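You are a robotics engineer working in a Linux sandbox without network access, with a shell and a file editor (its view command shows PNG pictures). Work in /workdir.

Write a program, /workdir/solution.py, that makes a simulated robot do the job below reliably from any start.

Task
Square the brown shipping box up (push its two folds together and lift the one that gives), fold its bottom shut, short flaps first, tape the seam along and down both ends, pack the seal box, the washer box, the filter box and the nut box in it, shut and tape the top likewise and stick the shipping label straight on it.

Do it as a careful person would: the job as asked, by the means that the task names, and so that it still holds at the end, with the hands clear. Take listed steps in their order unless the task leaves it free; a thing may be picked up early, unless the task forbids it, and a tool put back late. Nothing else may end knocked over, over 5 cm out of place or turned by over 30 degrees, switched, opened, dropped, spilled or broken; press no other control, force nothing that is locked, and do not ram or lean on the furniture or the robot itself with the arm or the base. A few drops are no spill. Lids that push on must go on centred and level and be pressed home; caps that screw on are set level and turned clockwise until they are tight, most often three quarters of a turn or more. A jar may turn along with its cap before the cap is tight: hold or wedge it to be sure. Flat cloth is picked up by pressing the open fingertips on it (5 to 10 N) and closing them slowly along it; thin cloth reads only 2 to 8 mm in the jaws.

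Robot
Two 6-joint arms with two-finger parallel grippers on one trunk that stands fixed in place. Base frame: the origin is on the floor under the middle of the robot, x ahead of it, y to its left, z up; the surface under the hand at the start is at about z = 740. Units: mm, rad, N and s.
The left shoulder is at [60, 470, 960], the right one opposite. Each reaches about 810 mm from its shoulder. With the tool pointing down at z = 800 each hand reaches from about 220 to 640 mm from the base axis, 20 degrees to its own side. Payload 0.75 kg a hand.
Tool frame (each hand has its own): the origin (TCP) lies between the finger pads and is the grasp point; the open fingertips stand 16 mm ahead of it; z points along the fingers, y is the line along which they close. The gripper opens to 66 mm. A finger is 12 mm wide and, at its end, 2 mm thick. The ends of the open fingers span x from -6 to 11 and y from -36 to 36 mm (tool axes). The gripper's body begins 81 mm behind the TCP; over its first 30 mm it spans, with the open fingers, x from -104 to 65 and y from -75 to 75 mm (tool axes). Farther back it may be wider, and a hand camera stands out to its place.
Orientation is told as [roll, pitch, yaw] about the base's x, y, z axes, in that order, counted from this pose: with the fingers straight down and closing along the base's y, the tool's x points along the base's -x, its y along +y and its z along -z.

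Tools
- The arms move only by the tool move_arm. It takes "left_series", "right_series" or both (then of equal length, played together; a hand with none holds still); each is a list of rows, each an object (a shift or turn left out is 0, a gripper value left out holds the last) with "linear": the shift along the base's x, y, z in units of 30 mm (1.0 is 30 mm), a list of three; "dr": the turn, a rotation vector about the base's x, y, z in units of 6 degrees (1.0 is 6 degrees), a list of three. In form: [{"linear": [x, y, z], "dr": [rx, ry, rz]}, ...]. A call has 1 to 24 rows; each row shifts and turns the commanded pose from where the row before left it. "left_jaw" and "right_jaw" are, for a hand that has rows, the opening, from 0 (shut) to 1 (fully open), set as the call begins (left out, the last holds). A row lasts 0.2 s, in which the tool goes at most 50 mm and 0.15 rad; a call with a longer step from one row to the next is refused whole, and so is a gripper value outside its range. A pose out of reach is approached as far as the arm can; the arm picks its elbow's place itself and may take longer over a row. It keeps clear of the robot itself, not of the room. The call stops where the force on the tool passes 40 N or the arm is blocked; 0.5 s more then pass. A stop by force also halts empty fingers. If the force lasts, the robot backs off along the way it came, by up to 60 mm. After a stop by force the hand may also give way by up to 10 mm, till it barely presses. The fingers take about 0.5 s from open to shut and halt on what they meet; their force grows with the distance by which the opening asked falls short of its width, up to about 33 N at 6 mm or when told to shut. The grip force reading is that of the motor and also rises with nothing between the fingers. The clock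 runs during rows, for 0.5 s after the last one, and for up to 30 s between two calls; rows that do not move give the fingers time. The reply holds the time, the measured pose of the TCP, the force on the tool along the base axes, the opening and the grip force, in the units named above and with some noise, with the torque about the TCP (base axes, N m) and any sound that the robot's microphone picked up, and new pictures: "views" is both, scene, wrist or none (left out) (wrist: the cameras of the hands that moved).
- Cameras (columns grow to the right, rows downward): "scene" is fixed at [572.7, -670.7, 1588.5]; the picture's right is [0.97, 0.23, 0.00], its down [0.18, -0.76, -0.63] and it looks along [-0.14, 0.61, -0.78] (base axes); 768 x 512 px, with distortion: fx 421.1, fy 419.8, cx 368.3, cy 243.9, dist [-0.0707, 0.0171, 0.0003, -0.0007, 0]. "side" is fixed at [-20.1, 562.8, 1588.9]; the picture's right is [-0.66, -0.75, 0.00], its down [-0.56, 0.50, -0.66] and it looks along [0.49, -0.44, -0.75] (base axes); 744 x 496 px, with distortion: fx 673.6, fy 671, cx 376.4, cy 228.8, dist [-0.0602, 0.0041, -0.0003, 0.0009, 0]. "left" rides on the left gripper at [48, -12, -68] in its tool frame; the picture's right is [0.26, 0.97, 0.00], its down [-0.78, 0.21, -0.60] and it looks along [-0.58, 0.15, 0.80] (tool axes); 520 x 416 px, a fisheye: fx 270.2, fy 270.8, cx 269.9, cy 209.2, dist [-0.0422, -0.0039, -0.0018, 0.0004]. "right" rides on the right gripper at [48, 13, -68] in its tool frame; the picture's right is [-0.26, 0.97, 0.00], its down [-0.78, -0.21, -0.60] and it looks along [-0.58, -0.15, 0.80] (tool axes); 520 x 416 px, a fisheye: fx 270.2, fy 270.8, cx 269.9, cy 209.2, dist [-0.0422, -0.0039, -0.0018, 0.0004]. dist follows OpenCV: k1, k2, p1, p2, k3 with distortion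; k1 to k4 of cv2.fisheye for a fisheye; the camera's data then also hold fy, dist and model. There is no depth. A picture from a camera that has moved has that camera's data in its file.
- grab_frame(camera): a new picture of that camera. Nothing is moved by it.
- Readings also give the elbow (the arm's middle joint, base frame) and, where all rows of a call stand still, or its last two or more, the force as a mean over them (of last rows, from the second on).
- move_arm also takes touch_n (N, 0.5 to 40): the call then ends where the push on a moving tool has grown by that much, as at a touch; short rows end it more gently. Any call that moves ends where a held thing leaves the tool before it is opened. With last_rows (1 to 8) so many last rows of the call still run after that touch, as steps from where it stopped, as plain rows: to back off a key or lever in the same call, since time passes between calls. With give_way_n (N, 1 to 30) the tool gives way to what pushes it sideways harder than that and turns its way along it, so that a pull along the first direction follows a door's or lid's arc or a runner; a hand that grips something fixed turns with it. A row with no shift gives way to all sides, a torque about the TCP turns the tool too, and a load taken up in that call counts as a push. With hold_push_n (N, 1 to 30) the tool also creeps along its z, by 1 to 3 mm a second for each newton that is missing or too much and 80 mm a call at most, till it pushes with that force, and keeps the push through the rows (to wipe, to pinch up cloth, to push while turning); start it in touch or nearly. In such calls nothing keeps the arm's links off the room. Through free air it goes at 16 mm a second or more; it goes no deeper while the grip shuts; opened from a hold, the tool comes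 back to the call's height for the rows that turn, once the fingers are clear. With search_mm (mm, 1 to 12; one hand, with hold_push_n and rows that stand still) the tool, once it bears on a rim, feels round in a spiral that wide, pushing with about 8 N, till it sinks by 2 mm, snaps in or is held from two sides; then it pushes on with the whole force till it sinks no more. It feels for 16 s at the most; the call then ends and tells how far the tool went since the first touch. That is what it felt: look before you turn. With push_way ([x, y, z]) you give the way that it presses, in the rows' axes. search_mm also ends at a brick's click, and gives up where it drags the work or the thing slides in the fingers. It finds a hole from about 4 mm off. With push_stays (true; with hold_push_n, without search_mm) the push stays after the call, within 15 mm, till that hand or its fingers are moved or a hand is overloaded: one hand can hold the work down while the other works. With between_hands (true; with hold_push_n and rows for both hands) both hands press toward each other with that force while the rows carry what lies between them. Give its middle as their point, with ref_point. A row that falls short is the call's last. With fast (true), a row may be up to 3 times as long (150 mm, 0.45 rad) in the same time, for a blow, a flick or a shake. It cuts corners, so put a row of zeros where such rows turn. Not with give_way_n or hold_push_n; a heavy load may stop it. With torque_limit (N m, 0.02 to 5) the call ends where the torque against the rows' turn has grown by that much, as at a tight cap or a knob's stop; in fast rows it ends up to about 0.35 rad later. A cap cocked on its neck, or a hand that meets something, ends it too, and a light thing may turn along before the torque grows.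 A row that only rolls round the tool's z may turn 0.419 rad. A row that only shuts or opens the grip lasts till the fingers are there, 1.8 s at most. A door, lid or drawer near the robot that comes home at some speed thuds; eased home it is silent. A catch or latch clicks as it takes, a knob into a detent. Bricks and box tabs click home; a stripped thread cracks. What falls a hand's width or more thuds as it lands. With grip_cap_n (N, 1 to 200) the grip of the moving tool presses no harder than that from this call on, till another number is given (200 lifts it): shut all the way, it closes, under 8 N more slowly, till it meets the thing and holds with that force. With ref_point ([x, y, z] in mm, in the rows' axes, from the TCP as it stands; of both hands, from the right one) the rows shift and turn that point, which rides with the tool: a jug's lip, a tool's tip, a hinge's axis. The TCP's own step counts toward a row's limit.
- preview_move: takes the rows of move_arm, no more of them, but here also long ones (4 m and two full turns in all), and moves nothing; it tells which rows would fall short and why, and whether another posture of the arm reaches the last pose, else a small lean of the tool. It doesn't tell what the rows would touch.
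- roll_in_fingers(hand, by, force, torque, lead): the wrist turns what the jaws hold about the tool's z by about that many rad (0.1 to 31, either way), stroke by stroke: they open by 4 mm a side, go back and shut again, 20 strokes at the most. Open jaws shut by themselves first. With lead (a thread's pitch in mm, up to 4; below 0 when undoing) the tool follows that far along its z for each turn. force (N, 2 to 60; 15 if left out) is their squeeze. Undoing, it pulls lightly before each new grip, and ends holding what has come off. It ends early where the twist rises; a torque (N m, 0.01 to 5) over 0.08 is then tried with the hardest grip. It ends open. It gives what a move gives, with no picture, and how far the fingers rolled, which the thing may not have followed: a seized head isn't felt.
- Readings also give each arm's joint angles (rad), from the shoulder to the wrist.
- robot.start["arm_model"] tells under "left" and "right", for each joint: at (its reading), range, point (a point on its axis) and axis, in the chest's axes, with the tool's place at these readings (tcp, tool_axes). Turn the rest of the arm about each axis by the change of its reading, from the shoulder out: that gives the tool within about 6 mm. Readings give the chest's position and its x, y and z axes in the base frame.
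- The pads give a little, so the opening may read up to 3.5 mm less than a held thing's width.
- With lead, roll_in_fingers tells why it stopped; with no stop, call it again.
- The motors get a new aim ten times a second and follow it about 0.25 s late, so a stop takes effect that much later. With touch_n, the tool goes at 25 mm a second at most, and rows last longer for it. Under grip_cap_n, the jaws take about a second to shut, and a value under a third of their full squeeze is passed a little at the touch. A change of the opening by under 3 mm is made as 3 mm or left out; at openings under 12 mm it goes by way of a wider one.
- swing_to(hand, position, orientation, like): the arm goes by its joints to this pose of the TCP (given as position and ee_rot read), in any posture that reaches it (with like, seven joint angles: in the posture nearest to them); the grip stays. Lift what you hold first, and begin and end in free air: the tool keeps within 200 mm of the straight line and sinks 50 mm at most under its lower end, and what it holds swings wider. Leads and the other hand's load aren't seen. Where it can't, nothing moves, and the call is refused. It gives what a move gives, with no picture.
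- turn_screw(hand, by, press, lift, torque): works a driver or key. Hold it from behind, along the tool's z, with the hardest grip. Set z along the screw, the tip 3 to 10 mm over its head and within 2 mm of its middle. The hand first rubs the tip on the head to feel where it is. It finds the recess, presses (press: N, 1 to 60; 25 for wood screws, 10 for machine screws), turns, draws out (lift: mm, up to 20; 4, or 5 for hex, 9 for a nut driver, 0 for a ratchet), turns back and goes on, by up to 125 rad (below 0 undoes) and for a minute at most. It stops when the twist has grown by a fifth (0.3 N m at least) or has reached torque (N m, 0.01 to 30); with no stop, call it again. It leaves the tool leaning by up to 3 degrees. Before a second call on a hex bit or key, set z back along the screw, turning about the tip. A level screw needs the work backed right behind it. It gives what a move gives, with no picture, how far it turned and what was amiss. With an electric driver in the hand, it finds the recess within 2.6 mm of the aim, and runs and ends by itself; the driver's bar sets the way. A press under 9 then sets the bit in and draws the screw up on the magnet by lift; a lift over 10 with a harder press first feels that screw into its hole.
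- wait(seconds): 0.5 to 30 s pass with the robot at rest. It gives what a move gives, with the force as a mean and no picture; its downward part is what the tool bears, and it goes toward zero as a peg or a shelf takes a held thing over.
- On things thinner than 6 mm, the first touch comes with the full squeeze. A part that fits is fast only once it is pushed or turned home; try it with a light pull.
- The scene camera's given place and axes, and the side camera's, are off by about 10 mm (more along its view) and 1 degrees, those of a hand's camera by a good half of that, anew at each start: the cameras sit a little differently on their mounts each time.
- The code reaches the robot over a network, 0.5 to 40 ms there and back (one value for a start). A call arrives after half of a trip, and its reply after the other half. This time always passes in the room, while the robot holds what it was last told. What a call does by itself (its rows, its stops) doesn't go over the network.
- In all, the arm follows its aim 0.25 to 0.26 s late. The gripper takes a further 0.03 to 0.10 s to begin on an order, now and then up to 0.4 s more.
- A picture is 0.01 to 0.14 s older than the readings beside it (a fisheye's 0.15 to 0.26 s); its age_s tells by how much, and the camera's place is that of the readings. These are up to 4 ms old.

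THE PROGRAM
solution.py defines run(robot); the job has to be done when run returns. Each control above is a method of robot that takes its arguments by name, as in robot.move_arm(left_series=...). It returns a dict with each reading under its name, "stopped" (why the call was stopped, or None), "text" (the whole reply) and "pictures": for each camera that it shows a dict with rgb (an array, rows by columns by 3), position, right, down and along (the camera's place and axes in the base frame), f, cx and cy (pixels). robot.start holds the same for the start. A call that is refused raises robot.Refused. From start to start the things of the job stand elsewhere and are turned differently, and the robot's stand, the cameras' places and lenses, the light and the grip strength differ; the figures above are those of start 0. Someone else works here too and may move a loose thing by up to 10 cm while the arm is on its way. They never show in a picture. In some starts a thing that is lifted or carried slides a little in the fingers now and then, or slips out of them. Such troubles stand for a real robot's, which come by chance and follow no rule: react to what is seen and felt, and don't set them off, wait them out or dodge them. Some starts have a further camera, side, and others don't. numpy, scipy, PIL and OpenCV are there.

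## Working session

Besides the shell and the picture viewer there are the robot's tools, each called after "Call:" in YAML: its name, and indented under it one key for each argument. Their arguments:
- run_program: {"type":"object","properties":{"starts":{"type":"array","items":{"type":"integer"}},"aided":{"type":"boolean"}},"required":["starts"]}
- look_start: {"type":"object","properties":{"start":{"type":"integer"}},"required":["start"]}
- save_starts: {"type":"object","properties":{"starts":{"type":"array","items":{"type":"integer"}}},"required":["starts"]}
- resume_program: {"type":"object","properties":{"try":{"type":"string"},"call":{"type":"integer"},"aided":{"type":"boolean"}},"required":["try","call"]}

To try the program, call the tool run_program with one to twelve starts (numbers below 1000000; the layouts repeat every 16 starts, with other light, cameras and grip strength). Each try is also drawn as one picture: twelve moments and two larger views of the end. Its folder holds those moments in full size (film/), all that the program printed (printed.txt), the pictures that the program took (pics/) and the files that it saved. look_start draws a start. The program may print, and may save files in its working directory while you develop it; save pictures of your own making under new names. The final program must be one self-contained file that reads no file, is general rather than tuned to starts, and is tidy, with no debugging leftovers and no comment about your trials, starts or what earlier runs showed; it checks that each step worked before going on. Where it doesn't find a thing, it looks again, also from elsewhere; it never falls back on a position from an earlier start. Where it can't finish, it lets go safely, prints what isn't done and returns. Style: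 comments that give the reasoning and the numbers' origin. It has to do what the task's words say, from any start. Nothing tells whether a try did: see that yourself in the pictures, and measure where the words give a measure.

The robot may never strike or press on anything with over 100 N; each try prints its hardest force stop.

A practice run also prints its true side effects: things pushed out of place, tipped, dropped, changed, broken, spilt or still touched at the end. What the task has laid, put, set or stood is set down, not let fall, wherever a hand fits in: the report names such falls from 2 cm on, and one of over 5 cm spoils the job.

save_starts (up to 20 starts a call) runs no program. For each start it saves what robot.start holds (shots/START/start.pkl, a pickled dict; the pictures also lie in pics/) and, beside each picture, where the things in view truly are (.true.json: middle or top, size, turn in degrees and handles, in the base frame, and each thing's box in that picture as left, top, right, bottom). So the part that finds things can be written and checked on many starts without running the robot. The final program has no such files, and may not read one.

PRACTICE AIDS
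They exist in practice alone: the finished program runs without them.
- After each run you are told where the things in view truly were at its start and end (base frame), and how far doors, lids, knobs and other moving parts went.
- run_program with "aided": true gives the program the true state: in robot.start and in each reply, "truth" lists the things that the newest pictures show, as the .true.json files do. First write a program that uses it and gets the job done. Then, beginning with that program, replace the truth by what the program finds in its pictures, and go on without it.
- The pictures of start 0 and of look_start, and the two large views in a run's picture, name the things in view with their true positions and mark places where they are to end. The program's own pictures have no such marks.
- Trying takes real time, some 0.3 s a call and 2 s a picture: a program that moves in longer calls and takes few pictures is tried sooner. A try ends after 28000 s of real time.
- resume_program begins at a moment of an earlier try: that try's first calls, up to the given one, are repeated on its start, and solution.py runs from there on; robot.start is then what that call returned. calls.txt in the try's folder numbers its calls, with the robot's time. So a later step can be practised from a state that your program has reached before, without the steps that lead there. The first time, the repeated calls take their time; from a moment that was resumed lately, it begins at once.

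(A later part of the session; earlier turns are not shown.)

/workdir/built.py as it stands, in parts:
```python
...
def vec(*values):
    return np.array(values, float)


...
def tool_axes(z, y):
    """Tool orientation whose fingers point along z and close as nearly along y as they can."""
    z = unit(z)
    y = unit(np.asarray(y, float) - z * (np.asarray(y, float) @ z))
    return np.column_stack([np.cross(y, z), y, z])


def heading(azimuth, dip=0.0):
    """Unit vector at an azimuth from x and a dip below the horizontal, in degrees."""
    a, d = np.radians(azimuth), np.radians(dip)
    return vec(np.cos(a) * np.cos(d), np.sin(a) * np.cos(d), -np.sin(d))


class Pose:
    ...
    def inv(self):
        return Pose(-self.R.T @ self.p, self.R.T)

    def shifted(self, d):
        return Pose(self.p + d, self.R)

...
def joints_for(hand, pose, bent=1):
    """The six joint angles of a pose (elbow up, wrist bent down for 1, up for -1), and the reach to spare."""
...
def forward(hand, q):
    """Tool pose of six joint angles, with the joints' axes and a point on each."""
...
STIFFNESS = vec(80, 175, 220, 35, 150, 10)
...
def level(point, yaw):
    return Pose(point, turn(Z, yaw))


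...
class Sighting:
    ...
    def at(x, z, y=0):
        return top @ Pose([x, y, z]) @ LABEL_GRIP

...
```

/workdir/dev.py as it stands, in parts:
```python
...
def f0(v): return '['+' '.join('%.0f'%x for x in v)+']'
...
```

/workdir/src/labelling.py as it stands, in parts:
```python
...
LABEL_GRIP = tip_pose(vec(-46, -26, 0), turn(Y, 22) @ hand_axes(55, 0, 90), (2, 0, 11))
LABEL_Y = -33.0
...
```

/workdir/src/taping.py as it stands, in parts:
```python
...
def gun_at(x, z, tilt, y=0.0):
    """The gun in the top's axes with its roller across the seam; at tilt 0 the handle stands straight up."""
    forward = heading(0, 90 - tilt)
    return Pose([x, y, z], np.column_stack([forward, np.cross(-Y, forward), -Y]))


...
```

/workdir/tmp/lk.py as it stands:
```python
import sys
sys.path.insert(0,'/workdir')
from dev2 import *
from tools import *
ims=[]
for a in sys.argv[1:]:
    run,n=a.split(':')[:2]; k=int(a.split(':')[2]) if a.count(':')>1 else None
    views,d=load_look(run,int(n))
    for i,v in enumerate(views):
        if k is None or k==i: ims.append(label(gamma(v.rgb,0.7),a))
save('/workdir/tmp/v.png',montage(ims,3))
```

```bash
cd /workdir; cat src/closing.py; grep -h "in box" runs/102*/log.txt runs/10[01]*/log.txt| grep nut | awk '!s[substr($0,1,60)]++' | cut -c1-140 | head -40
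```

```text
from squaring import *

LONG_HINGE, SHORT_HINGE = vec(0, 76.75, -1.75), vec(111.75, 0, -5.75)
# The long flaps are worked a little off the middle, towards the left arm, which has less reach to spare.
ALONG = -20.0


def hinge_of(out):
    return out * (abs(out[0]) * SHORT_HINGE[0] + abs(out[1]) * LONG_HINGE[1]) + Z * (SHORT_HINGE[2] if out[0] else LONG_HINGE[2])


def flap_axes(out, angle):
    """Direction from hinge to edge, and outer normal, of a flap folded inward by `angle` (axes of the top)."""
    a = np.radians(angle)
    return np.cos(a) * Z - np.sin(a) * out, np.cos(a) * out + np.sin(a) * Z


def short_pose(hand, angle):
    """Shut fingertips on the outer face of the short flap on that hand's side. Both hands lean 15 degrees towards the
    right shoulder, which lifts the bulky end of the camera mount over the upright long flaps and spares the right arm's
    reach; the tips go 24 mm the other way, so that the grippers' racks pass between the long flaps."""
    if hand == 'left':
        R = turn(X, 15) @ hand_axes(0, np.interp(angle, [90, 150], [66, 82]), -90)
    else:
        R = turn(X, np.interp(angle, [20, 60], [25, 15])) @ hand_axes(180, np.interp(angle, [90, 150], [82, 86]), 90)
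    out = -SIDE[hand] * X
    up, normal = flap_axes(out, angle)
    radius = np.interp(angle, [0, 50], [58, 46])
    return touching(hinge_of(out) + radius * up + BOARD / 2 * normal + 24 * Y, normal, R)


def long_pose(hand, angle):
    """Shut fingertips on the outer face of the long flap on that hand's side."""
    out = SIDE[hand] * Y
    R = hand_axes(5, 61) if hand == 'left' else hand_axes(95, 56)
    up, normal = flap_axes(out, angle)
    radius = np.interp(angle, [30, 90], [62, 48])
    return touching(hinge_of(out) + ALONG * X + radius * up + BOARD / 2 * normal, normal, R)


def pinch_pose(hand, angle):
    """The hand astride the long flap on its side."""
    dip = np.interp(angle, [-25, -10], [55, 68]) if hand == 'left' else 85
    upright = Pose([ALONG - 3, SIDE[hand] * 76.75, 50], hand_axes(0, dip))
    return upright.turned(turn(X, SIDE[hand] * angle), hinge_of(SIDE[hand] * Y))


def back_stop(gap):
    return touching(vec(ALONG, -HALF_W - gap, -16), -Y, hand_axes(90, 57))


def crease_force(angle, rest, full):
    """A crease is elastic over the first 45 degrees and then yields at about the same moment."""
    return full * np.clip((angle - rest) / 35, 0, 1)


def above(top, pose):
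    """The pose lifted until the fingertips clear the upright flaps."""
    return pose.shifted(max(0, top.p[2] + 115 - pose.p[2]) * Z)


def fold_short_flaps(job):
    """A crease keeps two thirds of a fold that is held for some seconds, so 152 degrees leave the flaps level."""
    rig, top, rests = job.rig, job.box.top, {'left': job.box.left, 'right': job.box.right}
    start = {h: top @ short_pose(h, rests[h] - 16) for h in HANDS}
    rig.travel(**{h: above(top, p) for h, p in start.items()}, jaws={h: 0 for h in HANDS})
    rig.reach(**{h: p.shifted(35 * Z) for h, p in start.items()})
    rig.reach(**start, step=12)
    angles = {h: np.r_[np.linspace(rests[h] - 4, 152, 14), 152, 152] for h in HANDS}
    paths = {h: [top @ short_pose(h, a) for a in angles[h]] for h in HANDS}
    forces = {h: [-top.R @ flap_axes(-SIDE[h] * X, a)[1] * crease_force(a, rests[h], 7) for a in angles[h]] for h in HANDS}
    rig.push(paths, forces, limit=15)
    rig.note('deep')
    rig.wait(6)
    rig.move(**{h: [top @ short_pose(h, 120), top @ short_pose(h, 90), above(top, top @ short_pose(h, 90))]
                for h in HANDS}, step=15)


def pinch_flap(rig, hand, top, angle):
    pose = top @ pinch_pose(hand, angle)
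    clear = pose.shifted(55 * top.R @ flap_axes(SIDE[hand] * Y, angle)[0])
    rig.travel(**{hand: above(top, clear)}, jaws={hand: 44})
    rig.reach(**{hand: clear})
    rig.reach(**{hand: pose}, step=15)
    rig.move(jaws={hand: 0}, rest=3, grip_cap_n=200)
    if rig.width(hand) < 1:
        raise Snag('the flap is not between the fingers')


def leave_flap(rig, hand, top, angle):
    rig.move(jaws={hand: 40}, rest=2)
    rig.anchor(hand)
    clear = rig.aim[hand].shifted(55 * top.R @ flap_axes(SIDE[hand] * Y, angle)[0])
    rig.move(**{hand: [clear, above(top, clear)]}, step=20)


def off_spot(box, spot, distance, angle):
    return any(np.greater(apart(box.top, level([*spot, box.top.p[2]], SPOT_YAW)), (distance, angle)))


def drag_box(job, spot):
    """By the far flap, or by the near one if the box stands out of the left hand's reach."""
    rig, box = job.rig, job.box
    goal = level([*spot, box.top.p[2]], SPOT_YAW)
    near = joints_for('left', (box.top @ pinch_pose('left', box.far)).shifted(55 * Z))[1] > 0
    hand, other, angle = ('left', 'right', box.far) if near else ('right', 'left', box.near)
    park(rig, other)
    pinch_flap(rig, hand, box.top, angle)
    rig.reach(**{hand: goal @ pinch_pose(hand, angle)}, step=10)
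    leave_flap(rig, hand, goal, angle)
    box.top = goal


def drag_to_spot(job):
    drag_box(job, job.spot)


def fold_near_flap(job):
    """The left hand holds the far flap. It gives by a centimetre, and the box with it, so the right hand follows."""
    rig, top, rest = job.rig, job.box.top, job.box.near
    pinch_flap(rig, 'left', top, job.box.far)
    hold, across = rig.pose('left'), top.R[:, 1]
    start = top @ long_pose('right', rest - 14)
    beside = start.shifted(-across * np.interp(rest, [-30, 0], [30, 5]))
    rig.travel(right=above(top, beside), jaws={'right': 0})
    rig.reach(right=[beside, start], step=20)
    angle, shift = rest - 8, 0.0
    for _ in range(16):
        to = min(90, angle + 15)
        force = -top.R @ flap_axes(-Y, to)[1] * crease_force(to, rest, 9)
        rig.move(right=rig.loaded('right', (top @ long_pose('right', to)).shifted(shift * across), (force, TIP)),
                 left=rig.loaded('left', hold, (-across * (force @ across), np.zeros(3))), step=8)
        shift = (rig.pose('left').p - hold.p) @ across
        _, y, z = top.inv() @ (rig.pose('right') @ TIP) - hinge_of(-Y) - shift * Y
        angle = np.degrees(np.arctan2(y, z) + np.arcsin(min(1, 6 / np.hypot(y, z))))
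        if to == 90:
            break
    rig.note('near down')
    rig.wait(2)
    rig.move(right=[(top @ long_pose('right', a)).shifted(shift * across) for a in (70, 45, 20)]
             + [(top @ back_stop(30)).shifted(70 * Z)], left=hold, step=15)
    leave_flap(rig, 'left', top, job.box.far)


def fold_far_flap(job):
    """The right hand, which is stiff that way, backs the near wall."""
    rig, top, rest = job.rig, job.box.top, job.box.far
    start = top @ long_pose('left', rest - 16)
    beside = start.shifted(top.R[:, 1] * np.interp(rest, [-30, 0], [25, 5]))
    rig.travel(left=above(top, beside), right=above(top, top @ back_stop(25)), jaws={'left': 0, 'right': 60})
    rig.reach(left=[beside, start], right=[(top @ back_stop(25)).shifted(30 * Z), top @ back_stop(15)], step=20)
    rig.move(right=top @ back_stop(-3), step=6)
    angles = np.r_[np.arange(rest - 4, 85, 11), 90, 90, 90]
    rig.push({'left': [top @ long_pose('left', a) for a in angles]},
             {'left': [-top.R @ flap_axes(Y, a)[1] * crease_force(a, rest, 8) for a in angles]}, limit=15, every=1)
    rig.note('far down')
    rig.wait(2)
    rig.move(left=[top @ long_pose('left', a) for a in (75, 55, 35)] + [(top @ long_pose('left', 25)).shifted(40 * Z)], step=15)
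    rig.move(right=(top @ back_stop(50)).shifted(70 * Z))


def fold_flaps(job):
    """Short flaps first. The long ones spring back to about 50 degrees, from where one hand can press both down."""
    for _ in range(12):
        box = job.box
        expected = box.flaps.copy()
        if off_spot(box, job.spot, 14, 5) and max(box.near, box.far) < 20:
            step = drag_to_spot
        elif min(box.left, box.right) < 78 and max(box.near, box.far) < 20:
            step, expected[:2] = fold_short_flaps, 90
        elif box.near < 38:
            step, expected[2] = fold_near_flap, 50
        elif box.far < 38:
            step, expected[3] = fold_far_flap, 50
        else:
            return
        job.rig.note('-- ' + step.__name__, '')
        try:
            step(job)
        except Snag:
            withdraw(job.rig, box.top.p[2] + 115)
        see_box(job, expected)
    raise Trouble('the flaps could not be folded')
   in box sea [46 -36 -78] y86 t0 was [-3 50 -76] y0 t0 fil [-53 -29 -79] y92 t0 nut [-6 -15 -54] y91 t34
   in box sea [50 -34 -78] y84 t0 was [1 50 -76] y0 t0 fil [-56 -31 -79] y93 t0 nut [-4 -16 -58] y89 t40 shi [2 -34 71] y95 t39
   in box sea [50 -33 -78] y83 t0 was [1 50 -76] y0 t0 fil [-56 -30 -79] y93 t0 nut [-4 -14 -58] y89 t40 shi [-1 -28 3] y92 t2
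   in box sea [51 -34 -78] y83 t0 was [1 50 -76] y0 t0 fil [-56 -31 -79] y93 t0 nut [-3 -15 -59] y89 t41 shi [-0 -29 2] y92 t0
   in box sea [19 -33 -79] y92 t5 was [-5 41 -76] y0 t0 fil [-47 -26 -79] y95 t0 nut [-3 -25 -42] y91 t2
   in box sea [18 -33 -80] y92 t5 was [-3 41 -77] y0 t0 fil [-47 -26 -80] y95 t0 nut [-4 -25 -43] y91 t1
   in box sea [22 -30 -79] y89 t5 was [-1 41 -78] y2 t3 fil [-48 -32 -79] y94 t0 nut [-4 -27 -42] y90 t1
   in box sea [19 -35 -80] y94 t5 was [-10 39 -79] y4 t3 fil [-47 -29 -80] y95 t0 nut [-6 -28 -41] y92 t5
   in box sea [17 -35 -80] y94 t4 was [-7 39 -79] y4 t3 fil [-46 -30 -80] y94 t0 nut [-6 -28 -41] y89 t4 shi [14 -40 72] y88 t38
   in box sea [18 -35 -80] y94 t4 was [-7 38 -79] y4 t3 fil [-46 -31 -80] y94 t0 nut [-5 -30 -41] y89 t4 shi [3 -29 1] y93 t0
   in box sea [16 -36 -78] y92 t5 was [-4 40 -75] y0 t0 fil [-52 -29 -78] y98 t0 nut [-4 -25 -41] y90 t1
   in box sea [14 -36 -80] y92 t4 was [-2 39 -76] y2 t0 fil [-51 -30 -79] y98 t0 nut [-5 -26 -42] y92 t1 shi [3 -35 74] y95 t39
   in box sea [14 -36 -80] y92 t4 was [-1 39 -76] y1 t0 fil [-50 -31 -79] y98 t0 nut [-5 -27 -43] y92 t1 shi [-3 -29 2] y92 t0
   in box sea [17 -35 -79] y93 t5 was [-7 38 -76] y3 t0 fil [-49 -29 -79] y92 t0 nut [-6 -29 -40] y90 t5
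   in box sea [16 -36 -80] y93 t4 was [-4 38 -77] y4 t0 fil [-47 -32 -80] y92 t0 nut [-6 -30 -44] y91 t1 shi [4 -34 74] y95 t38
   in box sea [15 -35 -79] y93 t4 was [-4 38 -76] y4 t0 fil [-48 -31 -79] y91 t0 nut [-7 -29 -43] y91 t1 shi [-4 -29 2] y92 t0
   in box sea [9 -29 -81] y94 t4 was [-6 39 -77] y1 t0 fil [-58 -28 -74] y91 t90 nut [-5 -27 -41] y90 t7
   in box sea [8 -29 -81] y93 t4 was [-5 40 -77] y2 t0 fil [-58 -30 -74] y91 t90 nut [-7 -27 -41] y89 t7 shi [3 -28 72] y95 t38
   in box sea [9 -30 -81] y94 t4 was [-5 39 -77] y2 t0 fil [-56 -30 -74] y91 t90 nut [-5 -28 -41] y89 t7 shi [3 -27 1] y92 t0
   in box sea [8 -30 -80] y93 t4 was [-5 40 -76] y2 t0 fil [-58 -30 -73] y90 t90 nut [-6 -28 -40] y89 t7 shi [2 -27 2] y92 t0
   in box sea [22 -34 -80] y91 t5 was [-0 40 -79] y0 t3 fil [-44 -33 -80] y89 t0 nut [-7 -28 -44] y92 t1
   in box sea [20 -36 -80] y91 t5 was [-7 37 -77] y2 t0 fil [-47 -31 -80] y90 t0 nut [-3 -29 -43] y89 t2
   in box sea [20 -36 -80] y91 t5 was [-5 36 -77] y3 t0 fil [-46 -31 -80] y89 t0 nut [-4 -30 -43] y90 t1 shi [5 -34 75] y94 t37
   in box sea [20 -36 -81] y92 t5 was [-6 37 -78] y4 t0 fil [-46 -31 -81] y90 t0 nut [-3 -30 -44] y90 t1 shi [-3 -30 0] y92 t0
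   in box sea [19 -35 -81] y91 t5 was [-5 37 -78] y3 t0 fil [-47 -31 -81] y90 t0 nut [-4 -29 -44] y90 t1 shi [-4 -30 0] y92 t0
   in box sea [22 -29 -79] y91 t5 was [-2 43 -76] y1 t0 fil [-46 -30 -79] y97 t0 nut [-2 -27 -42] y90 t2
```

```bash
cd /workdir; grep -H "STOP.*left the tool" runs/*/log.txt | cut -c1-100; echo; for r in $(ls -d runs/* | cut -c6-8 | sort -u | tail -22); do echo -n "$r:$(ls -d runs/${r}_* | wc -l) "; done; echo; cat src/seeing.py
```

```text
runs/052_start4/log.txt:   STOP stopped in row 4 (left hand): the held thing left the tool; the comm
runs/054_start4/log.txt:   STOP stopped in row 4 (right hand): the held thing left the tool; the com
runs/097_start167/log.txt:   STOP ('grasp_gun', 64) stopped in row 5 (right hand): the held thing le
runs/099_start167/log.txt:   STOP ('grasp_gun', 65) stopped in row 5 (right hand): the held thing le
runs/102_start196/log.txt:   STOP ('lay_label', 72) stopped in row 16 (right hand): the held thing l

082:1 083:6 084:6 085:12 086:1 087:1 088:1 089:1 090:1 091:1 092:6 093:1 094:1 095:1 096:8 097:6 098:1 099:1 100:1 101:1 102:12 103:1 
from scipy.optimize import least_squares
from boxwork import *


def within_reach(hand, pose, spare=20.0):
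    short = max(0, spare - joints_for(hand, pose)[1])
    return pose.shifted(short * unit(SHOULDER[hand] - pose @ vec(0, 0, -HAND)))


def vantage(hand, target, distance, azimuth, dip, roll=0.0):
    """The hand placed so that its camera has the target in the upper half of the picture, clear of the fingers."""
    R = hand_axes(azimuth, dip, roll)
    ray = R @ MOUNT[hand].R @ unit([0, -0.22, 1])
    return within_reach(hand, Pose(np.asarray(target, float) - distance * ray - R @ MOUNT[hand].p, R))


OPEN = {'left': 66, 'right': 66}
# Azimuth, dip and roll of the looks at the flat box that tell most about the joints' zero points.
CALIBRATION_LOOKS = {'left': ((-60, 55, -90), (-80, 55, 0), (-100, 65, 0), (-20, 55, 90)),
                     'right': ((20, 55, -90), (100, 65, 0), (80, 55, 45), (80, 55, 135))}
FLAT = 2.0
# Logarithms of red and of blue over green of brown board; what a camera shows beyond that is its colour cast.
CARDBOARD = vec(0.2, -0.36)


def lying_frame(values):
    return Pose(values[:3], turn(Z, values[3]))


def flat_middle(values):
    return lying_frame(values) @ vec(0, -INNER_W, 8)


def look_at(rig, hands, target, distance, dip, swing):
    with suppress(Snag):
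        rig.travel(**{h: vantage(h, target, distance, azimuth_of(target - SHOULDER[h]) - SIDE[h] * swing, min(dip, 88))
                      for h in hands}, jaws={h: 66 for h in hands})
    return rig.look(*hands)


def sight(rig, hands, target, examine, what, distance=370, dip=72):
    """Looks at the target from up to four places, until `examine` finds the thing in the pictures."""
    for swing, farther, steeper in ((18, 0, 0), (-8, 70, 8), (30, -20, -8), (5, 140, 14)):
        views = look_at(rig, hands, target, distance + farther, dip + steeper, swing)
        fit = examine(views)
        rig.seen(what, views, fit)
        if fit.quality > 0.7:
            return fit
    raise Trouble(what + ' was not found')


def find_flat_box(rig):
    def examine(views):
        paints = [view.cardboard() for view in views]
        start = likeliest(views, paints, lying_box, vec(450, 75, TABLE, 0, FLAT), vec(180, 260, 0, 45, 0))
        return Fit(views, paints, lying_box, start, [50, 50, 0, 20, 0], reaches=(30, 20, 12, 6, 4, 3))

    return sight(rig, HANDS, vec(440, 0, TABLE), examine, 'the flat box', 420).x


def fit_lying_box(views, guess):
    guesses = [np.r_[guess[:4], corner] for corner in (guess[4], 88, 48, FLAT, 68, 25, 130, 110)]
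    return locate(views, [view.cardboard() for view in views], lying_box, guesses, [30, 30, 0, 10, 15], [130, 130, 0, 35, 0])


def see_lying_box(rig, guess, hands=HANDS):
    return sight(rig, hands, flat_middle(guess), lambda views: fit_lying_box(views, guess), 'the lying box', 400).x


def find_table_edge(rig):
    """The x at which the table's green begins in front of the robot, with the hands over the table."""
    x, y = np.meshgrid(np.arange(120, 420, 3.0), np.arange(-220, 220, 10.0))
    points = np.stack([x, y, np.full_like(x, TABLE)], -1)
    green = np.max([sample(view.table(), view.project(points)) for view in rig.look(*HANDS)], 0)
    begins = cv2.blur(green, (5, 1)) > 0.6
    if begins.any(1).sum() < 8:
        raise Trouble('the table was not found')
    return np.percentile(x[0, begins.argmax(1)][begins.any(1)], 30)


GUN_MIDDLE = vec(-140, 50, 0)


def fit_gun(views, guess):
    """The gun lying on its mat: the fit, and the pose of its roller."""
    for view in views:
        # The mat is as dark as the fingers, but here they hide little.
        view.known = np.ones_like(view.known)
    middle, parts = guess @ Pose(GUN_MIDDLE), [(p - GUN_MIDDLE, yaw, half) for p, yaw, half in GUN]
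    fit = locate(views, [view.warm() for view in views], rigid(parts, middle), [np.zeros(6)], [30, 30, 1, 0, 0, 10],
                 [170, 200, 0, 0, 0, 50], enough=0.75)
    return fit, adjusted(middle, fit.x) @ Pose(-GUN_MIDDLE)


def see_gun(rig, guess, distance):
    fit = sight(rig, ['right'], guess @ GUN_MIDDLE, lambda views: fit_gun(views, guess)[0], 'the tape gun', distance, 78)
    return adjusted(guess @ Pose(GUN_MIDDLE), fit.x) @ Pose(-GUN_MIDDLE)


def calibrate(rig, flat):
    """The joints' zero points are off by a degree or two and the cameras by millimetres. The fingertips show how each
    camera sits, and the flat box, seen from eight sides, shows the joints' errors. Returns the box, or None if the
    looks disagree because it was moved meanwhile."""
    looks, pictures, tints = [], {h: [] for h in HANDS}, {h: [] for h in HANDS}
    for k in range(4):
        rig.travel(**{h: vantage(h, flat_middle(flat), 330, *CALIBRATION_LOOKS[h][k]) for h in HANDS}, jaws=OPEN)
        for hand, view in zip(HANDS, rig.look(*HANDS)):
            view.slack *= 3
            fit = Fit([view], [view.cardboard()], lying_box, flat, np.zeros(5), reaches=(30, 20, 12, 6, 4, 3))
            pictures[hand].append(view)
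            if fit.quality > 0.7:
                looks.append((hand, rig.pose(hand), rig.joints(hand), fit.poses[0], np.linalg.cholesky(fit.information).T))
                uv = view.project(flat_middle(flat) + 60 * CORNERS[None] * [1, 2, 0], fit.poses[0])
                tints[hand].append([np.median(sample(tint, uv)) for tint in (view.red, view.blue)])
    if min(sum(look[0] == h for look in looks) for h in HANDS) < 3:
        return None
    mounts = {}
    for hand, views in pictures.items():
        # In the mean of the pictures the fingers stay dark and everything behind them is grey.
        view = views[0].showing(np.mean([v.rgb for v in views], 0), (6.0, 0.6))
        view.pose = MOUNT[hand]
        fit = Fit([view], [ramp(view.light, 85, 55)], finger_edges(66), [0], [0], reaches=(30, 20, 12, 6, 3))
        mounts[hand] = fit.poses[0], np.linalg.cholesky(fit.information).T
    size = np.r_[np.tile(np.r_[np.radians([0.6, 0.4, 0.5, 1.5, 1.5, 2.5]), 5, 5, 5, np.radians([0.6] * 3)], 2), 30, 30, 5]

    def unpack(u):
        p = u * size
        return {'left': p[:12], 'right': p[12:24]}, flat + [p[24], p[25], 0, p[26], 0]

    def misfit(u):
        arms, box = unpack(u)
        back, rows = lying_frame(flat) @ lying_frame(box).inv(), []
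        for hand, pose, q, seen, weight in looks:
            eye = back @ nudged(hand, pose, q, arms[hand][:6]) @ corrected(mounts[hand][0], arms[hand][6:])
            rows.append(weight @ np.r_[eye.p - seen.p, rotvec(eye.R @ seen.R.T)])
        return np.concatenate(rows + [mounts[h][1] @ arms[h][6:] for h in HANDS] + [u])

    result = least_squares(misfit, np.zeros(27), loss='soft_l1', f_scale=2)
    arms, box = unpack(result.x)
    rig.note('calibration n %d chi %.2f' % (len(looks), np.sqrt(np.mean(result.fun ** 2))), *[np.degrees(arms[h][:6]) for h in HANDS])
    if np.sqrt(np.mean(result.fun ** 2)) > 2:
        return None
    for hand in HANDS:
        rig.offsets[hand] = rig.offsets[hand] + arms[hand][:6]
        rig.mount[hand] = corrected(mounts[hand][0], arms[hand][6:])
        rig.cast[hand] = np.median(tints[hand], 0) - CARDBOARD
    rig.slack = (1.5, 0.3)
    rig.anchor(*HANDS)
    return box


class Box:
    """The standing box: pose of its top's middle (x towards the right arm's end), corner angle, and the angles by
    which the flaps above (left, right, near, far) and below are folded inward."""

    def __init__(self, top, corner, flaps, under):
        self.top, self.corner, self.flaps, self.under = top, corner, np.array(flaps, float), under
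        self.left, self.right, self.near, self.far = self.flaps


def fit_box(views, box, states):
    paints, shape = [view.cardboard() for view in views], standing_box(box.top, box.under)
    guesses = [np.r_[np.zeros(6), box.corner, flaps] for flaps in states + (box.flaps,)]
    return locate(views, paints, shape, guesses, [20, 20, 1.5, 1, 1, 8, 4] + [25] * 4, [120, 120, 0, 0, 0, 35, 0] + [0] * 4)


def see_box(job, *states, hands=HANDS):
    """Measures the standing box. Its flaps stand as they did before, or about as in one of the states."""
    rig, box = job.rig, job.box
    rig.rise(box.top.p[2] + 115, *hands)
    x = sight(rig, hands, box.top.p, lambda views: fit_box(views, box, states), 'the box').x
    top = adjusted(box.top, x)
    job.box = Box(level(top.p, azimuth_of(top.R[:, 0])), x[6], x[7:], box.under)
    rig.note('   top', job.box.top.p, azimuth_of(top.R[:, 0]))
    return job.box
```

```bash
cd /workdir; cat > tmp/lab.py <<'E'
import sys
sys.path.insert(0,'/workdir')
from dev2 import *
from labelling import *
for lab,top in ((level([447,-451,821],1),level([399.9,21.5,843.9],-29.6)),(level([480,-560,821],-5),level([399.9,21.5,843.9],-29.6)),(level([430,-380,821],5),level([399.9,21.5,843.9],-29.6))):
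    a=(lab@LABEL_GRIP).shifted(vec(-20,0,134)); b=top@Pose([14,LABEL_Y,105])@LABEL_GRIP
    qa,qb=joints_for('right',a)[0],joints_for('right',b)[0]; print(f0(np.degrees(qa)),f0(np.degrees(qb)))
    for s in np.linspace(0,1,9):
        p=forward('right',qa+(qb-qa)*s)[0]; L=p@LABEL_GRIP.inv()
        print(f0(p.p),'label mid',f0(L.p),'ends',f0(L@vec(35,38,-65)),f0(L@vec(35,-38,-65)),'normal',np.round(L.R[:,2],2))
E
./py tmp/lab.py; grep "the tape gun" runs/102_start196/log.txt | tail -1; sed -n '/^66[0-9] /,/^69[5] /p' runs/102_start196/calls.txt | tr '\n' ';'
```

```text
[-41 10 135 76 85 -37] [74 22 115 -116 52 -110]
[377 -488 957] label mid [427 -451 955] ends [461 -412 890] [463 -488 890] normal [ 0. -0.  1.]
[321 -426 902] label mid [341 -369 886] ends [355 -339 810] [399 -397 832] normal [-0.1  0.3  0.9]
[271 -421 859] label mid [256 -369 829] ends [262 -352 748] [327 -365 785] normal [-0.4  0.3  0.8]
[263 -448 835] label mid [225 -422 794] ends [232 -417 711] [283 -380 753] normal [-0.7  0.1  0.7]
[307 -462 831] label mid [267 -472 785] ends [280 -472 703] [289 -406 740] normal [-0.7 -0.3  0.7]
[378 -424 848] label mid [360 -464 804] ends [380 -466 723] [339 -407 748] normal [-0.4 -0.6  0.7]
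[431 -321 879] label mid [451 -369 844] ends [478 -370 766] [406 -350 777] normal [-0.  -0.6  0.8]
[424 -172 916] label mid [476 -202 897] ends [514 -198 823] [444 -228 825] normal [ 0.1 -0.3  0.9]
[334 -21 951] label mid [396 -14 949] ends [445 2 884] [407 -64 884] normal [ 0. -0.  1.]
[-51 19 119 72 89 -31] [74 22 115 -116 52 -110]
[407 -592 957] label mid [460 -560 955] ends [498 -525 890] [492 -601 890] normal [0. 0. 1.]
[371 -505 897] label mid [398 -452 879] ends [414 -425 802] [450 -487 825] normal [-0.1  0.3  0.9]
[326 -474 853] label mid [319 -422 820] ends [326 -410 738] [389 -430 776] normal [-0.4  0.4  0.8]
[314 -480 830] label mid [280 -452 787] ends [290 -453 704] [345 -420 745] normal [-0.7  0.2  0.7]
[348 -480 830] label mid [310 -489 782] ends [327 -494 701] [342 -428 736] normal [-0.7 -0.2  0.7]
[410 -434 850] label mid [392 -473 805] ends [417 -477 726] [379 -415 747] normal [-0.5 -0.5  0.7]
[454 -325 882] label mid [472 -374 848] ends [504 -375 771] [432 -351 779] normal [-0.1 -0.6  0.8]
[437 -172 919] label mid [487 -203 900] ends [527 -199 827] [456 -226 827] normal [ 0.1 -0.3  0.9]
[334 -21 951] label mid [396 -14 949] ends [445 2 884] [407 -64 884] normal [0. 0. 1.]
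[-30 5 143 82 81 -39] [74 22 115 -116 52 -110]
[363 -420 957] label mid [410 -380 955] ends [442 -339 890] [448 -415 890] normal [0. 0. 1.]
[296 -372 904] label mid [313 -314 889] ends [326 -281 814] [374 -336 837] normal [-0.2  0.3  0.9]
[244 -381 861] label mid [226 -329 832] ends [233 -309 752] [297 -318 791] normal [-0.5  0.3  0.8]
[238 -417 835] label mid [198 -392 795] ends [206 -382 713] [254 -343 757] normal [-0.7  0.   0.7]
[285 -437 829] label mid [245 -449 783] ends [257 -444 701] [261 -379 741] normal [-0.6 -0.4  0.7]
[358 -405 844] label mid [342 -445 800] ends [359 -443 719] [315 -388 746] normal [-0.3 -0.6  0.7]
[415 -310 875] label mid [435 -357 840] ends [460 -355 761] [388 -339 774] normal [ 0.  -0.6  0.8]
[414 -168 913] label mid [466 -197 894] ends [502 -192 819] [433 -223 822] normal [ 0.2 -0.3  0.9]
[334 -21 951] label mid [396 -14 949] ends [445 2 884] [407 -64 884] normal [0. 0. 1.]
  see#60 the tape gun q0.77 n61 [-1 0 0 0 0 1] | [414 -314 775] y0.0 t0
660 912.9 s wait;661 912.9 s grab_frame;662 912.9 s grab_frame;663 915.3 s move_arm;664 916.3 s wait;665 916.3 s grab_frame;666 916.4 s grab_frame;667 917.4 s wait;668 919.1 s move_arm;669 920.3 s move_arm;670 921.0 s move_arm;671 923.9 s move_arm;672 925.0 s move_arm;673 925.9 s move_arm;674 928.2 s move_arm;675 929.2 s wait;676 929.2 s grab_frame;677 929.2 s grab_frame;678 931.9 s move_arm;679 932.9 s wait;680 932.9 s grab_frame;681 936.7 s move_arm;682 937.8 s move_arm;683 938.5 s move_arm;684 939.5 s wait;685 939.5 s grab_frame;686 941.1 s move_arm;687 941.9 s move_arm;688 942.6 s move_arm;689 944.3 s move_arm;690 947.2 s move_arm;691 952.5 s move_arm;692 956.6 s move_arm;693 957.9 s move_arm;694 958.8 s move_arm;695 959.7 s move_arm;
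```

```bash
cd /workdir; ./py tmp/lk.py 102_start196:64 102_start196:65 102_start196:69 102_start196:78 102_start196:67 102_start196:66:1
```

```text
(no output)
```

View /workdir/tmp/v.png

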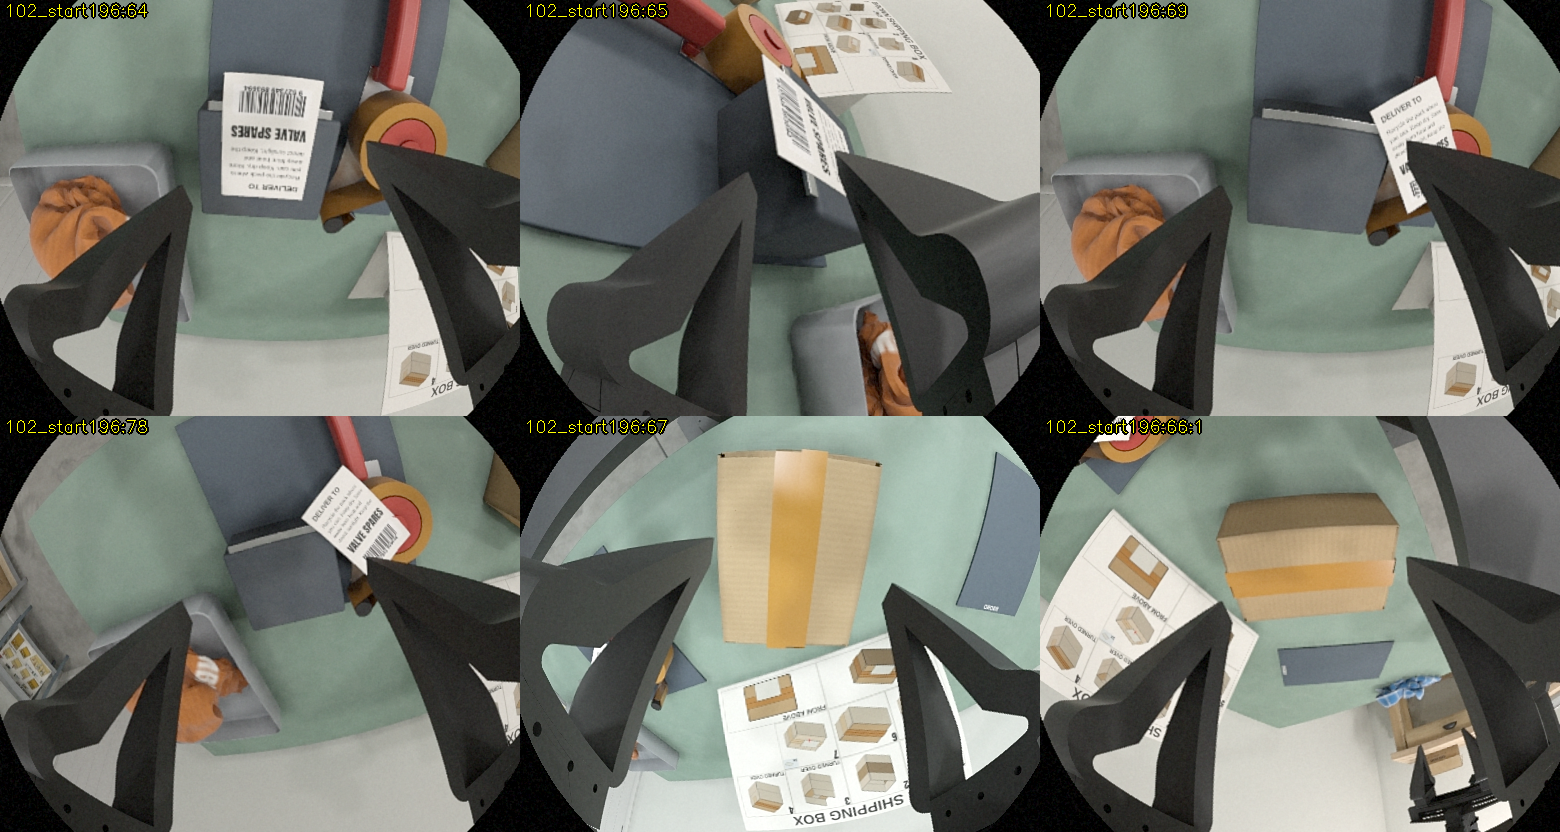

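```bash
cd /workdir; ./py tmp/lk.py 102_start200:31:0 102_start200:32:0 102_start200:48:0; sed -n '/=== tape1/,/^tape /p' runs/102_start200/log.txt | cut -c1-120 | sed -n 7,24p; cat src/turning.py
```

```text
  see#28 the grip q0.53 n61 [2 0 0 -0 6 0] | 
   seen grip [-192.3 33.4 -3.3] delta 46.0 twist 0.0
   grip p [-191.4 29.1 2.7] delta 46.1 twist 0.3 w 21.6
   tk c[110 0 -57]      m[127 -5 -59]     t[127 -3 -59]      box[4 2] dl46 w21.6
   tk c[78 3 -57]       m[115 -6 -56]     t[126 -2 -59]      box[4 2] dl46 w22.4
   tk c[78 6 -35]       m[112 -1 -33]     t[126 2 -36]       box[4 2] dl45 w22.6
   tk c[90 7 -15]       m[112 3 -10]      t[126 8 -13]       box[4 2] dl45 w22.6
   tk c[100 7 12]       m[106 7 19]       t[108 13 17]       box[4 2] dl45 w21.6
   tk c[92 4 18]        m[96 5 18]        t[98 10 15]        box[4 2] dl45 w21.6
   tk c[80 3 -3]        m[88 8 13]        t[89 14 11]        box[4 2] dl45 w21.6
   tk c[40 -2 -6]       m[49 4 13]        t[50 9 11]         box[4 2] dl45 w21.6
   tk c[-10 -3 -6]      m[0 1 13]         t[1 4 11]          box[4 2] dl46 w21.6
   tk c[-50 -3 -8]      m[-42 3 13]       t[-40 7 11]        box[2 0] dl46 w21.6
   tk c[-95 -3 -8]      m[-87 2 13]       t[-86 5 11]        box[2 0] dl46 w21.6
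   tk c[-125 -3 -6]     m[-122 -1 7]      t[-121 3 5]        box[2 0] dl45 w21.6
   tk c[-143 2 2]       m[-143 6 14]      t[-140 9 13]       box[2 0] dl45 w21.6
   tk c[-115 2 -3]      m[-126 1 -13]     t[-127 8 -17]      box[2 -0] dl44 w21.8
   tk c[-96 2 0]        m[-118 3 -9]      t[-126 11 -19]   S box[2 -0] dl45 w22.4
from taping import *

PACKING_SPOT = vec(385, 25)
# By the panels' areas the centre of weight lies 11 mm from the middle, towards the open end. Held there, the box turns
# with the fingertips; a centimetre off, its weight would swing it round.
PIVOT = 12.0
# The pivot's height over the table with the box on its flaps, on its end and on its bottom.
PIVOT_HEIGHTS = (127 - PIVOT, HALF_L, HALF_H + PIVOT)


def resting_box(corner):
    """Values: x and y of the pivot, yaw, and the number of quarter turns made from bottom up."""
    body = box_slabs(vec(corner), np.full((1, 4), 90.0), np.zeros((1, 4)))
    body.p = body.p + PIVOT * Z
    return lambda v: body.moved(np.column_stack([v[:, :2], TABLE + np.interp(v[:, 3], range(3), PIVOT_HEIGHTS)]),
                                turns(Z, v[:, 2]) @ turns(-Y, 90 * v[:, 3]))


def pivot_pose(hand, quarters, gap=0.0):
    """Shut fingertips on a long wall, rolled with the box (level axes at the pivot). The hands lean just enough to
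    keep the grippers above the table and the small boxes; leaning more, the tips lose their hold."""
    if hand == 'left':
        R = hand_axes(-84, 26 + quarters, 130 + 95 * quarters)
    else:
        R = hand_axes(102, 12.5 + quarters, 252 - 93 * quarters)
    return tip_pose(SIDE[hand] * (HALF_W + 1 + gap) * Y, R, TIP)


def quarter_turn(rig, state, goal):
    """Both hands pinch the box between their fingertips, lift it, roll it a quarter turn and set it down. One pinch
    does not last through half a turn."""
    done = round(state[3])
    start, end = (level([*v[:2], TABLE + PIVOT_HEIGHTS[round(v[3])]], v[2]) for v in (state, goal))
    trim = {h: np.zeros(3) for h in HANDS}

    def on_the_way(share):
        # The corners sweep 161 mm round the pivot at the open end and 131 mm at the other, and pass 2 cm over the table.
        height = np.interp(4 * share, range(5), ((150, 178, 178, 165, 130), (135, 150, 150, 135, 95))[done])
        return Pose([*start.towards(end, share).p[:2], TABLE + height], start.towards(end, min(1, 2 * share)).R), done + share

    def carry(frames, step):
        frame, quarters = frames[-1]
        across = frame.R[:, 1]
        rig.move(**{h: [rig.loaded(h, f @ pivot_pose(h, q), (-SIDE[h] * 11 * across, TIP)).shifted(trim[h]) for f, q in frames]
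                    for h in HANDS}, step=step)
        lag = {h: frame @ pivot_pose(h, quarters) @ TIP - rig.pose(h) @ TIP for h in HANDS}
        rig.note('s %.2f' % quarters, frame.R.T @ lag['left'], frame.R.T @ lag['right'], rig.rolled(frame))
        if (lag['left'] - lag['right']) @ across > 15:
            raise Snag('the box is not between the fingertips')
        for h in HANDS:
            trim[h] += 0.6 * (lag[h] + across * ((sum(lag.values()) / 2 - lag[h]) @ across))

    rig.travel(left=(start @ pivot_pose('left', done, 50)).shifted(120 * Z),
               right=(start @ pivot_pose('right', done, 60)).shifted(170 * Z), jaws={h: 0 for h in HANDS})
    rig.move(**{h: (start @ pivot_pose(h, done, 30)).shifted(10 * Z) for h in HANDS})
    rig.reach(**{h: start @ pivot_pose(h, done, 6) for h in HANDS}, within=2)
    carry([(start, done)], 6)
    for first, last in ((0, 0), (0, 0.5), (0.5, 0.75), (0.75, 1)):
        carry([on_the_way(s) for s in np.linspace(first, last, 5)[1:]], 12)
    carry([(end, done + 1)], 6)
    rig.move(**{h: (end @ pivot_pose(h, done + 1, 20)).shifted(10 * Z) for h in HANDS}, step=6)
    rig.move(**{h: (end @ pivot_pose(h, done + 1, 50)).shifted(70 * Z) for h in HANDS})


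def see_turned(rig, corner, guesses):
    """Either way up the box has the same outline; the tape tells which side is on top."""
    def examine(views):
        return locate(views, [view.cardboard() for view in views], resting_box(corner), guesses, [25, 25, 8, 0], [130, 130, 35, 0])

    rig.rise(TABLE + 2 * HALF_L + 50, *HANDS)
    state = sight(rig, HANDS, vec(*guesses[0][:2], TABLE + 150), examine, 'the box').x
    if state[3] != 1:
        state[3] = 0 if taped(rig.views, level([*state[:2], TABLE + 127 + HALF_H], state[2]), SEAM).mean() > 0.5 else 2
    return state


def turn_over(job):
    rig, box = job.rig, job.box
    state = vec(*box.top.p[:2], azimuth_of(box.top.R[:, 0]), 0)
    # On its end the box stands 15 mm nearer, which keeps its flaps off the instruction board.
    goals = vec(*(job.spot + PACKING_SPOT) / 2 - [15, 0], SPOT_YAW, 1), vec(*PACKING_SPOT, SPOT_YAW, 2)
    for _ in range(6):
        goal = goals[round(state[3])]
        try:
            quarter_turn(rig, state, goal)
        except Snag:
            withdraw(rig, TABLE + 2 * HALF_L + 50)
        state = see_turned(rig, box.corner, [goal, state])
        if state[3] == 2:
            job.box = Box(level([*state[:2], TABLE + 2 * HALF_H], state[2]), 180 - box.corner, np.zeros(4), 90)
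            return
    raise Trouble('the box could not be turned over')


def inner_pose(hand, angle):
    """Shut fingertips on the inner face of the long flap on that hand's side."""
    out = SIDE[hand] * Y
    up, normal = flap_axes(out, angle)
    R = hand_axes(-3, 58) if hand == 'left' else hand_axes(92, 62)
    return touching(hinge_of(out) + 58 * up - BOARD / 2 * normal, -normal, R)


def splay_flaps(job):
    """Both long flaps are pushed outward at once, so the box stays where it is. From 80 degrees they return to 45."""
    rig, top, rests = job.rig, job.box.top, {'left': job.box.far, 'right': job.box.near}
    start = {h: top @ inner_pose(h, min(rests[h], 0) + 12) for h in HANDS}
    rig.travel(**{h: above(top, p).shifted(SIDE[h] * 20 * top.R[:, 1]) for h, p in start.items()}, jaws={h: 0 for h in HANDS})
    rig.reach(**{h: p.shifted(40 * Z) for h, p in start.items()})
    rig.reach(**start, step=10)
    rig.move(**{h: [rig.loaded(h, top @ inner_pose(h, a), (top.R @ flap_axes(SIDE[h] * Y, a)[1]
                                                         * crease_force(5 - a, -rests[h], 8), TIP))
                    for a in np.linspace(min(rests[h], 0) + 5, -80, 12)] for h in HANDS}, step=8)
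    rig.note('splayed')
    rig.wait(2)
    rig.move(**{h: [top @ inner_pose(h, a) for a in (-70, -50, -30)] + [(top @ inner_pose(h, -10)).shifted(60 * Z)]
                for h in HANDS}, step=12)


def open_wide(job):
    """The left hand only gets down into the box if that stands near it, with the long flaps spread."""
    for _ in range(6):
        astray = off_spot(job.box, PACKING_SPOT, 25, 8)
        if not astray and max(job.box.near, job.box.far) < -32:
            return
        try:
            if astray:
                drag_box(job, PACKING_SPOT)
            else:
                splay_flaps(job)
        except Snag:
            withdraw(job.rig, job.box.top.p[2] + 115)
        see_box(job, job.box.flaps if astray else [0, 0, -45, -45])
    raise Trouble('the box could not be made ready for packing')
```

View /workdir/tmp/v.png

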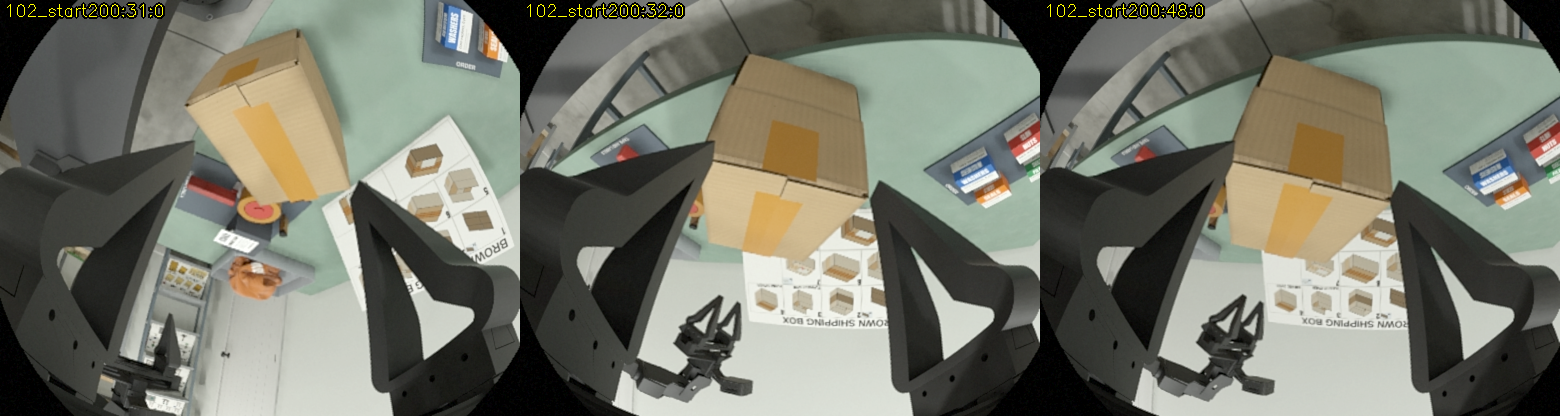

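```bash
cd /workdir; cat > tmp/comp.py <<'E'
import sys
sys.path.insert(0,'/workdir')
from dev2 import *
from taping import *
for zt in (843,917):
  top=level([385,-30,zt],-32)
  for dl in (39,50):
    g=Pose([-190,33.5,-3],tool_axes(heading(0,dl),-Y)); out=[]
    for x,z,tilt,n in ((125,-30,0,0),(80,11,10,2),(40,11,15,2),(-10,11,20,2),(-50,11,25,2),(-95,11,35,2),(-95,11,25,2),(-110,11,40,2),(-110,11,28,2),(-125,-30,53,0),(-125,-30,60,0)):
        p=top@gun_at(x,z,tilt)@g; q,s=joints_for('right',p); at,axes,points=forward('right',q)
        J=np.cross(axes,at@g.inv().p-points).T; C=top.R.T@(J@(J/STIFFNESS).T/1000)@top.R
        out.append('%d/%d: %.1f (%.1f) sp%d'%(x,tilt,C[n,n],C[n,2-n],s))
    print(zt,dl,' | '.join(out))
E
./py tmp/comp.py
```

```text
843 39 125/0: 8.0 (-0.3) sp97 | 80/10: 2.7 (0.3) sp110 | 40/15: 2.7 (0.6) sp121 | -10/20: 2.8 (0.9) sp121 | -50/25: 3.0 (1.2) sp113 | -95/35: 3.4 (1.6) sp89 | -95/25: 3.0 (1.2) sp100 | -110/40: 3.7 (1.7) sp76 | -110/28: 3.1 (1.4) sp91 | -125/53: 5.6 (1.5) sp57 | -125/60: 5.2 (1.4) sp44
843 50 125/0: 8.0 (-0.3) sp130 | 80/10: 2.8 (0.3) sp145 | 40/15: 2.8 (0.5) sp156 | -10/20: 2.9 (0.8) sp158 | -50/25: 3.0 (1.1) sp150 | -95/35: 3.6 (1.6) sp126 | -95/25: 3.1 (1.1) sp137 | -110/40: 3.9 (1.7) sp113 | -110/28: 3.2 (1.3) sp128 | -125/53: 5.8 (1.5) sp94 | -125/60: 5.3 (1.3) sp81
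917 39 125/0: 8.4 (-0.5) sp64 | 80/10: 2.7 (0.2) sp70 | 40/15: 2.7 (0.7) sp81 | -10/20: 2.8 (1.1) sp82 | -50/25: 3.0 (1.5) sp75 | -95/35: 3.5 (1.9) sp57 | -95/25: 3.0 (1.5) sp63 | -110/40: 3.7 (2.1) sp46 | -110/28: 3.1 (1.6) sp56 | -125/53: 5.7 (1.9) sp41 | -125/60: 5.2 (1.7) sp33
917 50 125/0: 8.4 (-0.6) sp99 | 80/10: 2.9 (0.2) sp107 | 40/15: 2.9 (0.6) sp117 | -10/20: 3.0 (1.0) sp120 | -50/25: 3.1 (1.4) sp113 | -95/35: 3.7 (2.0) sp95 | -95/25: 3.2 (1.4) sp101 | -110/40: 4.0 (2.1) sp84 | -110/28: 3.3 (1.6) sp94 | -125/53: 5.9 (1.9) sp78 | -125/60: 5.3 (1.7) sp70
```

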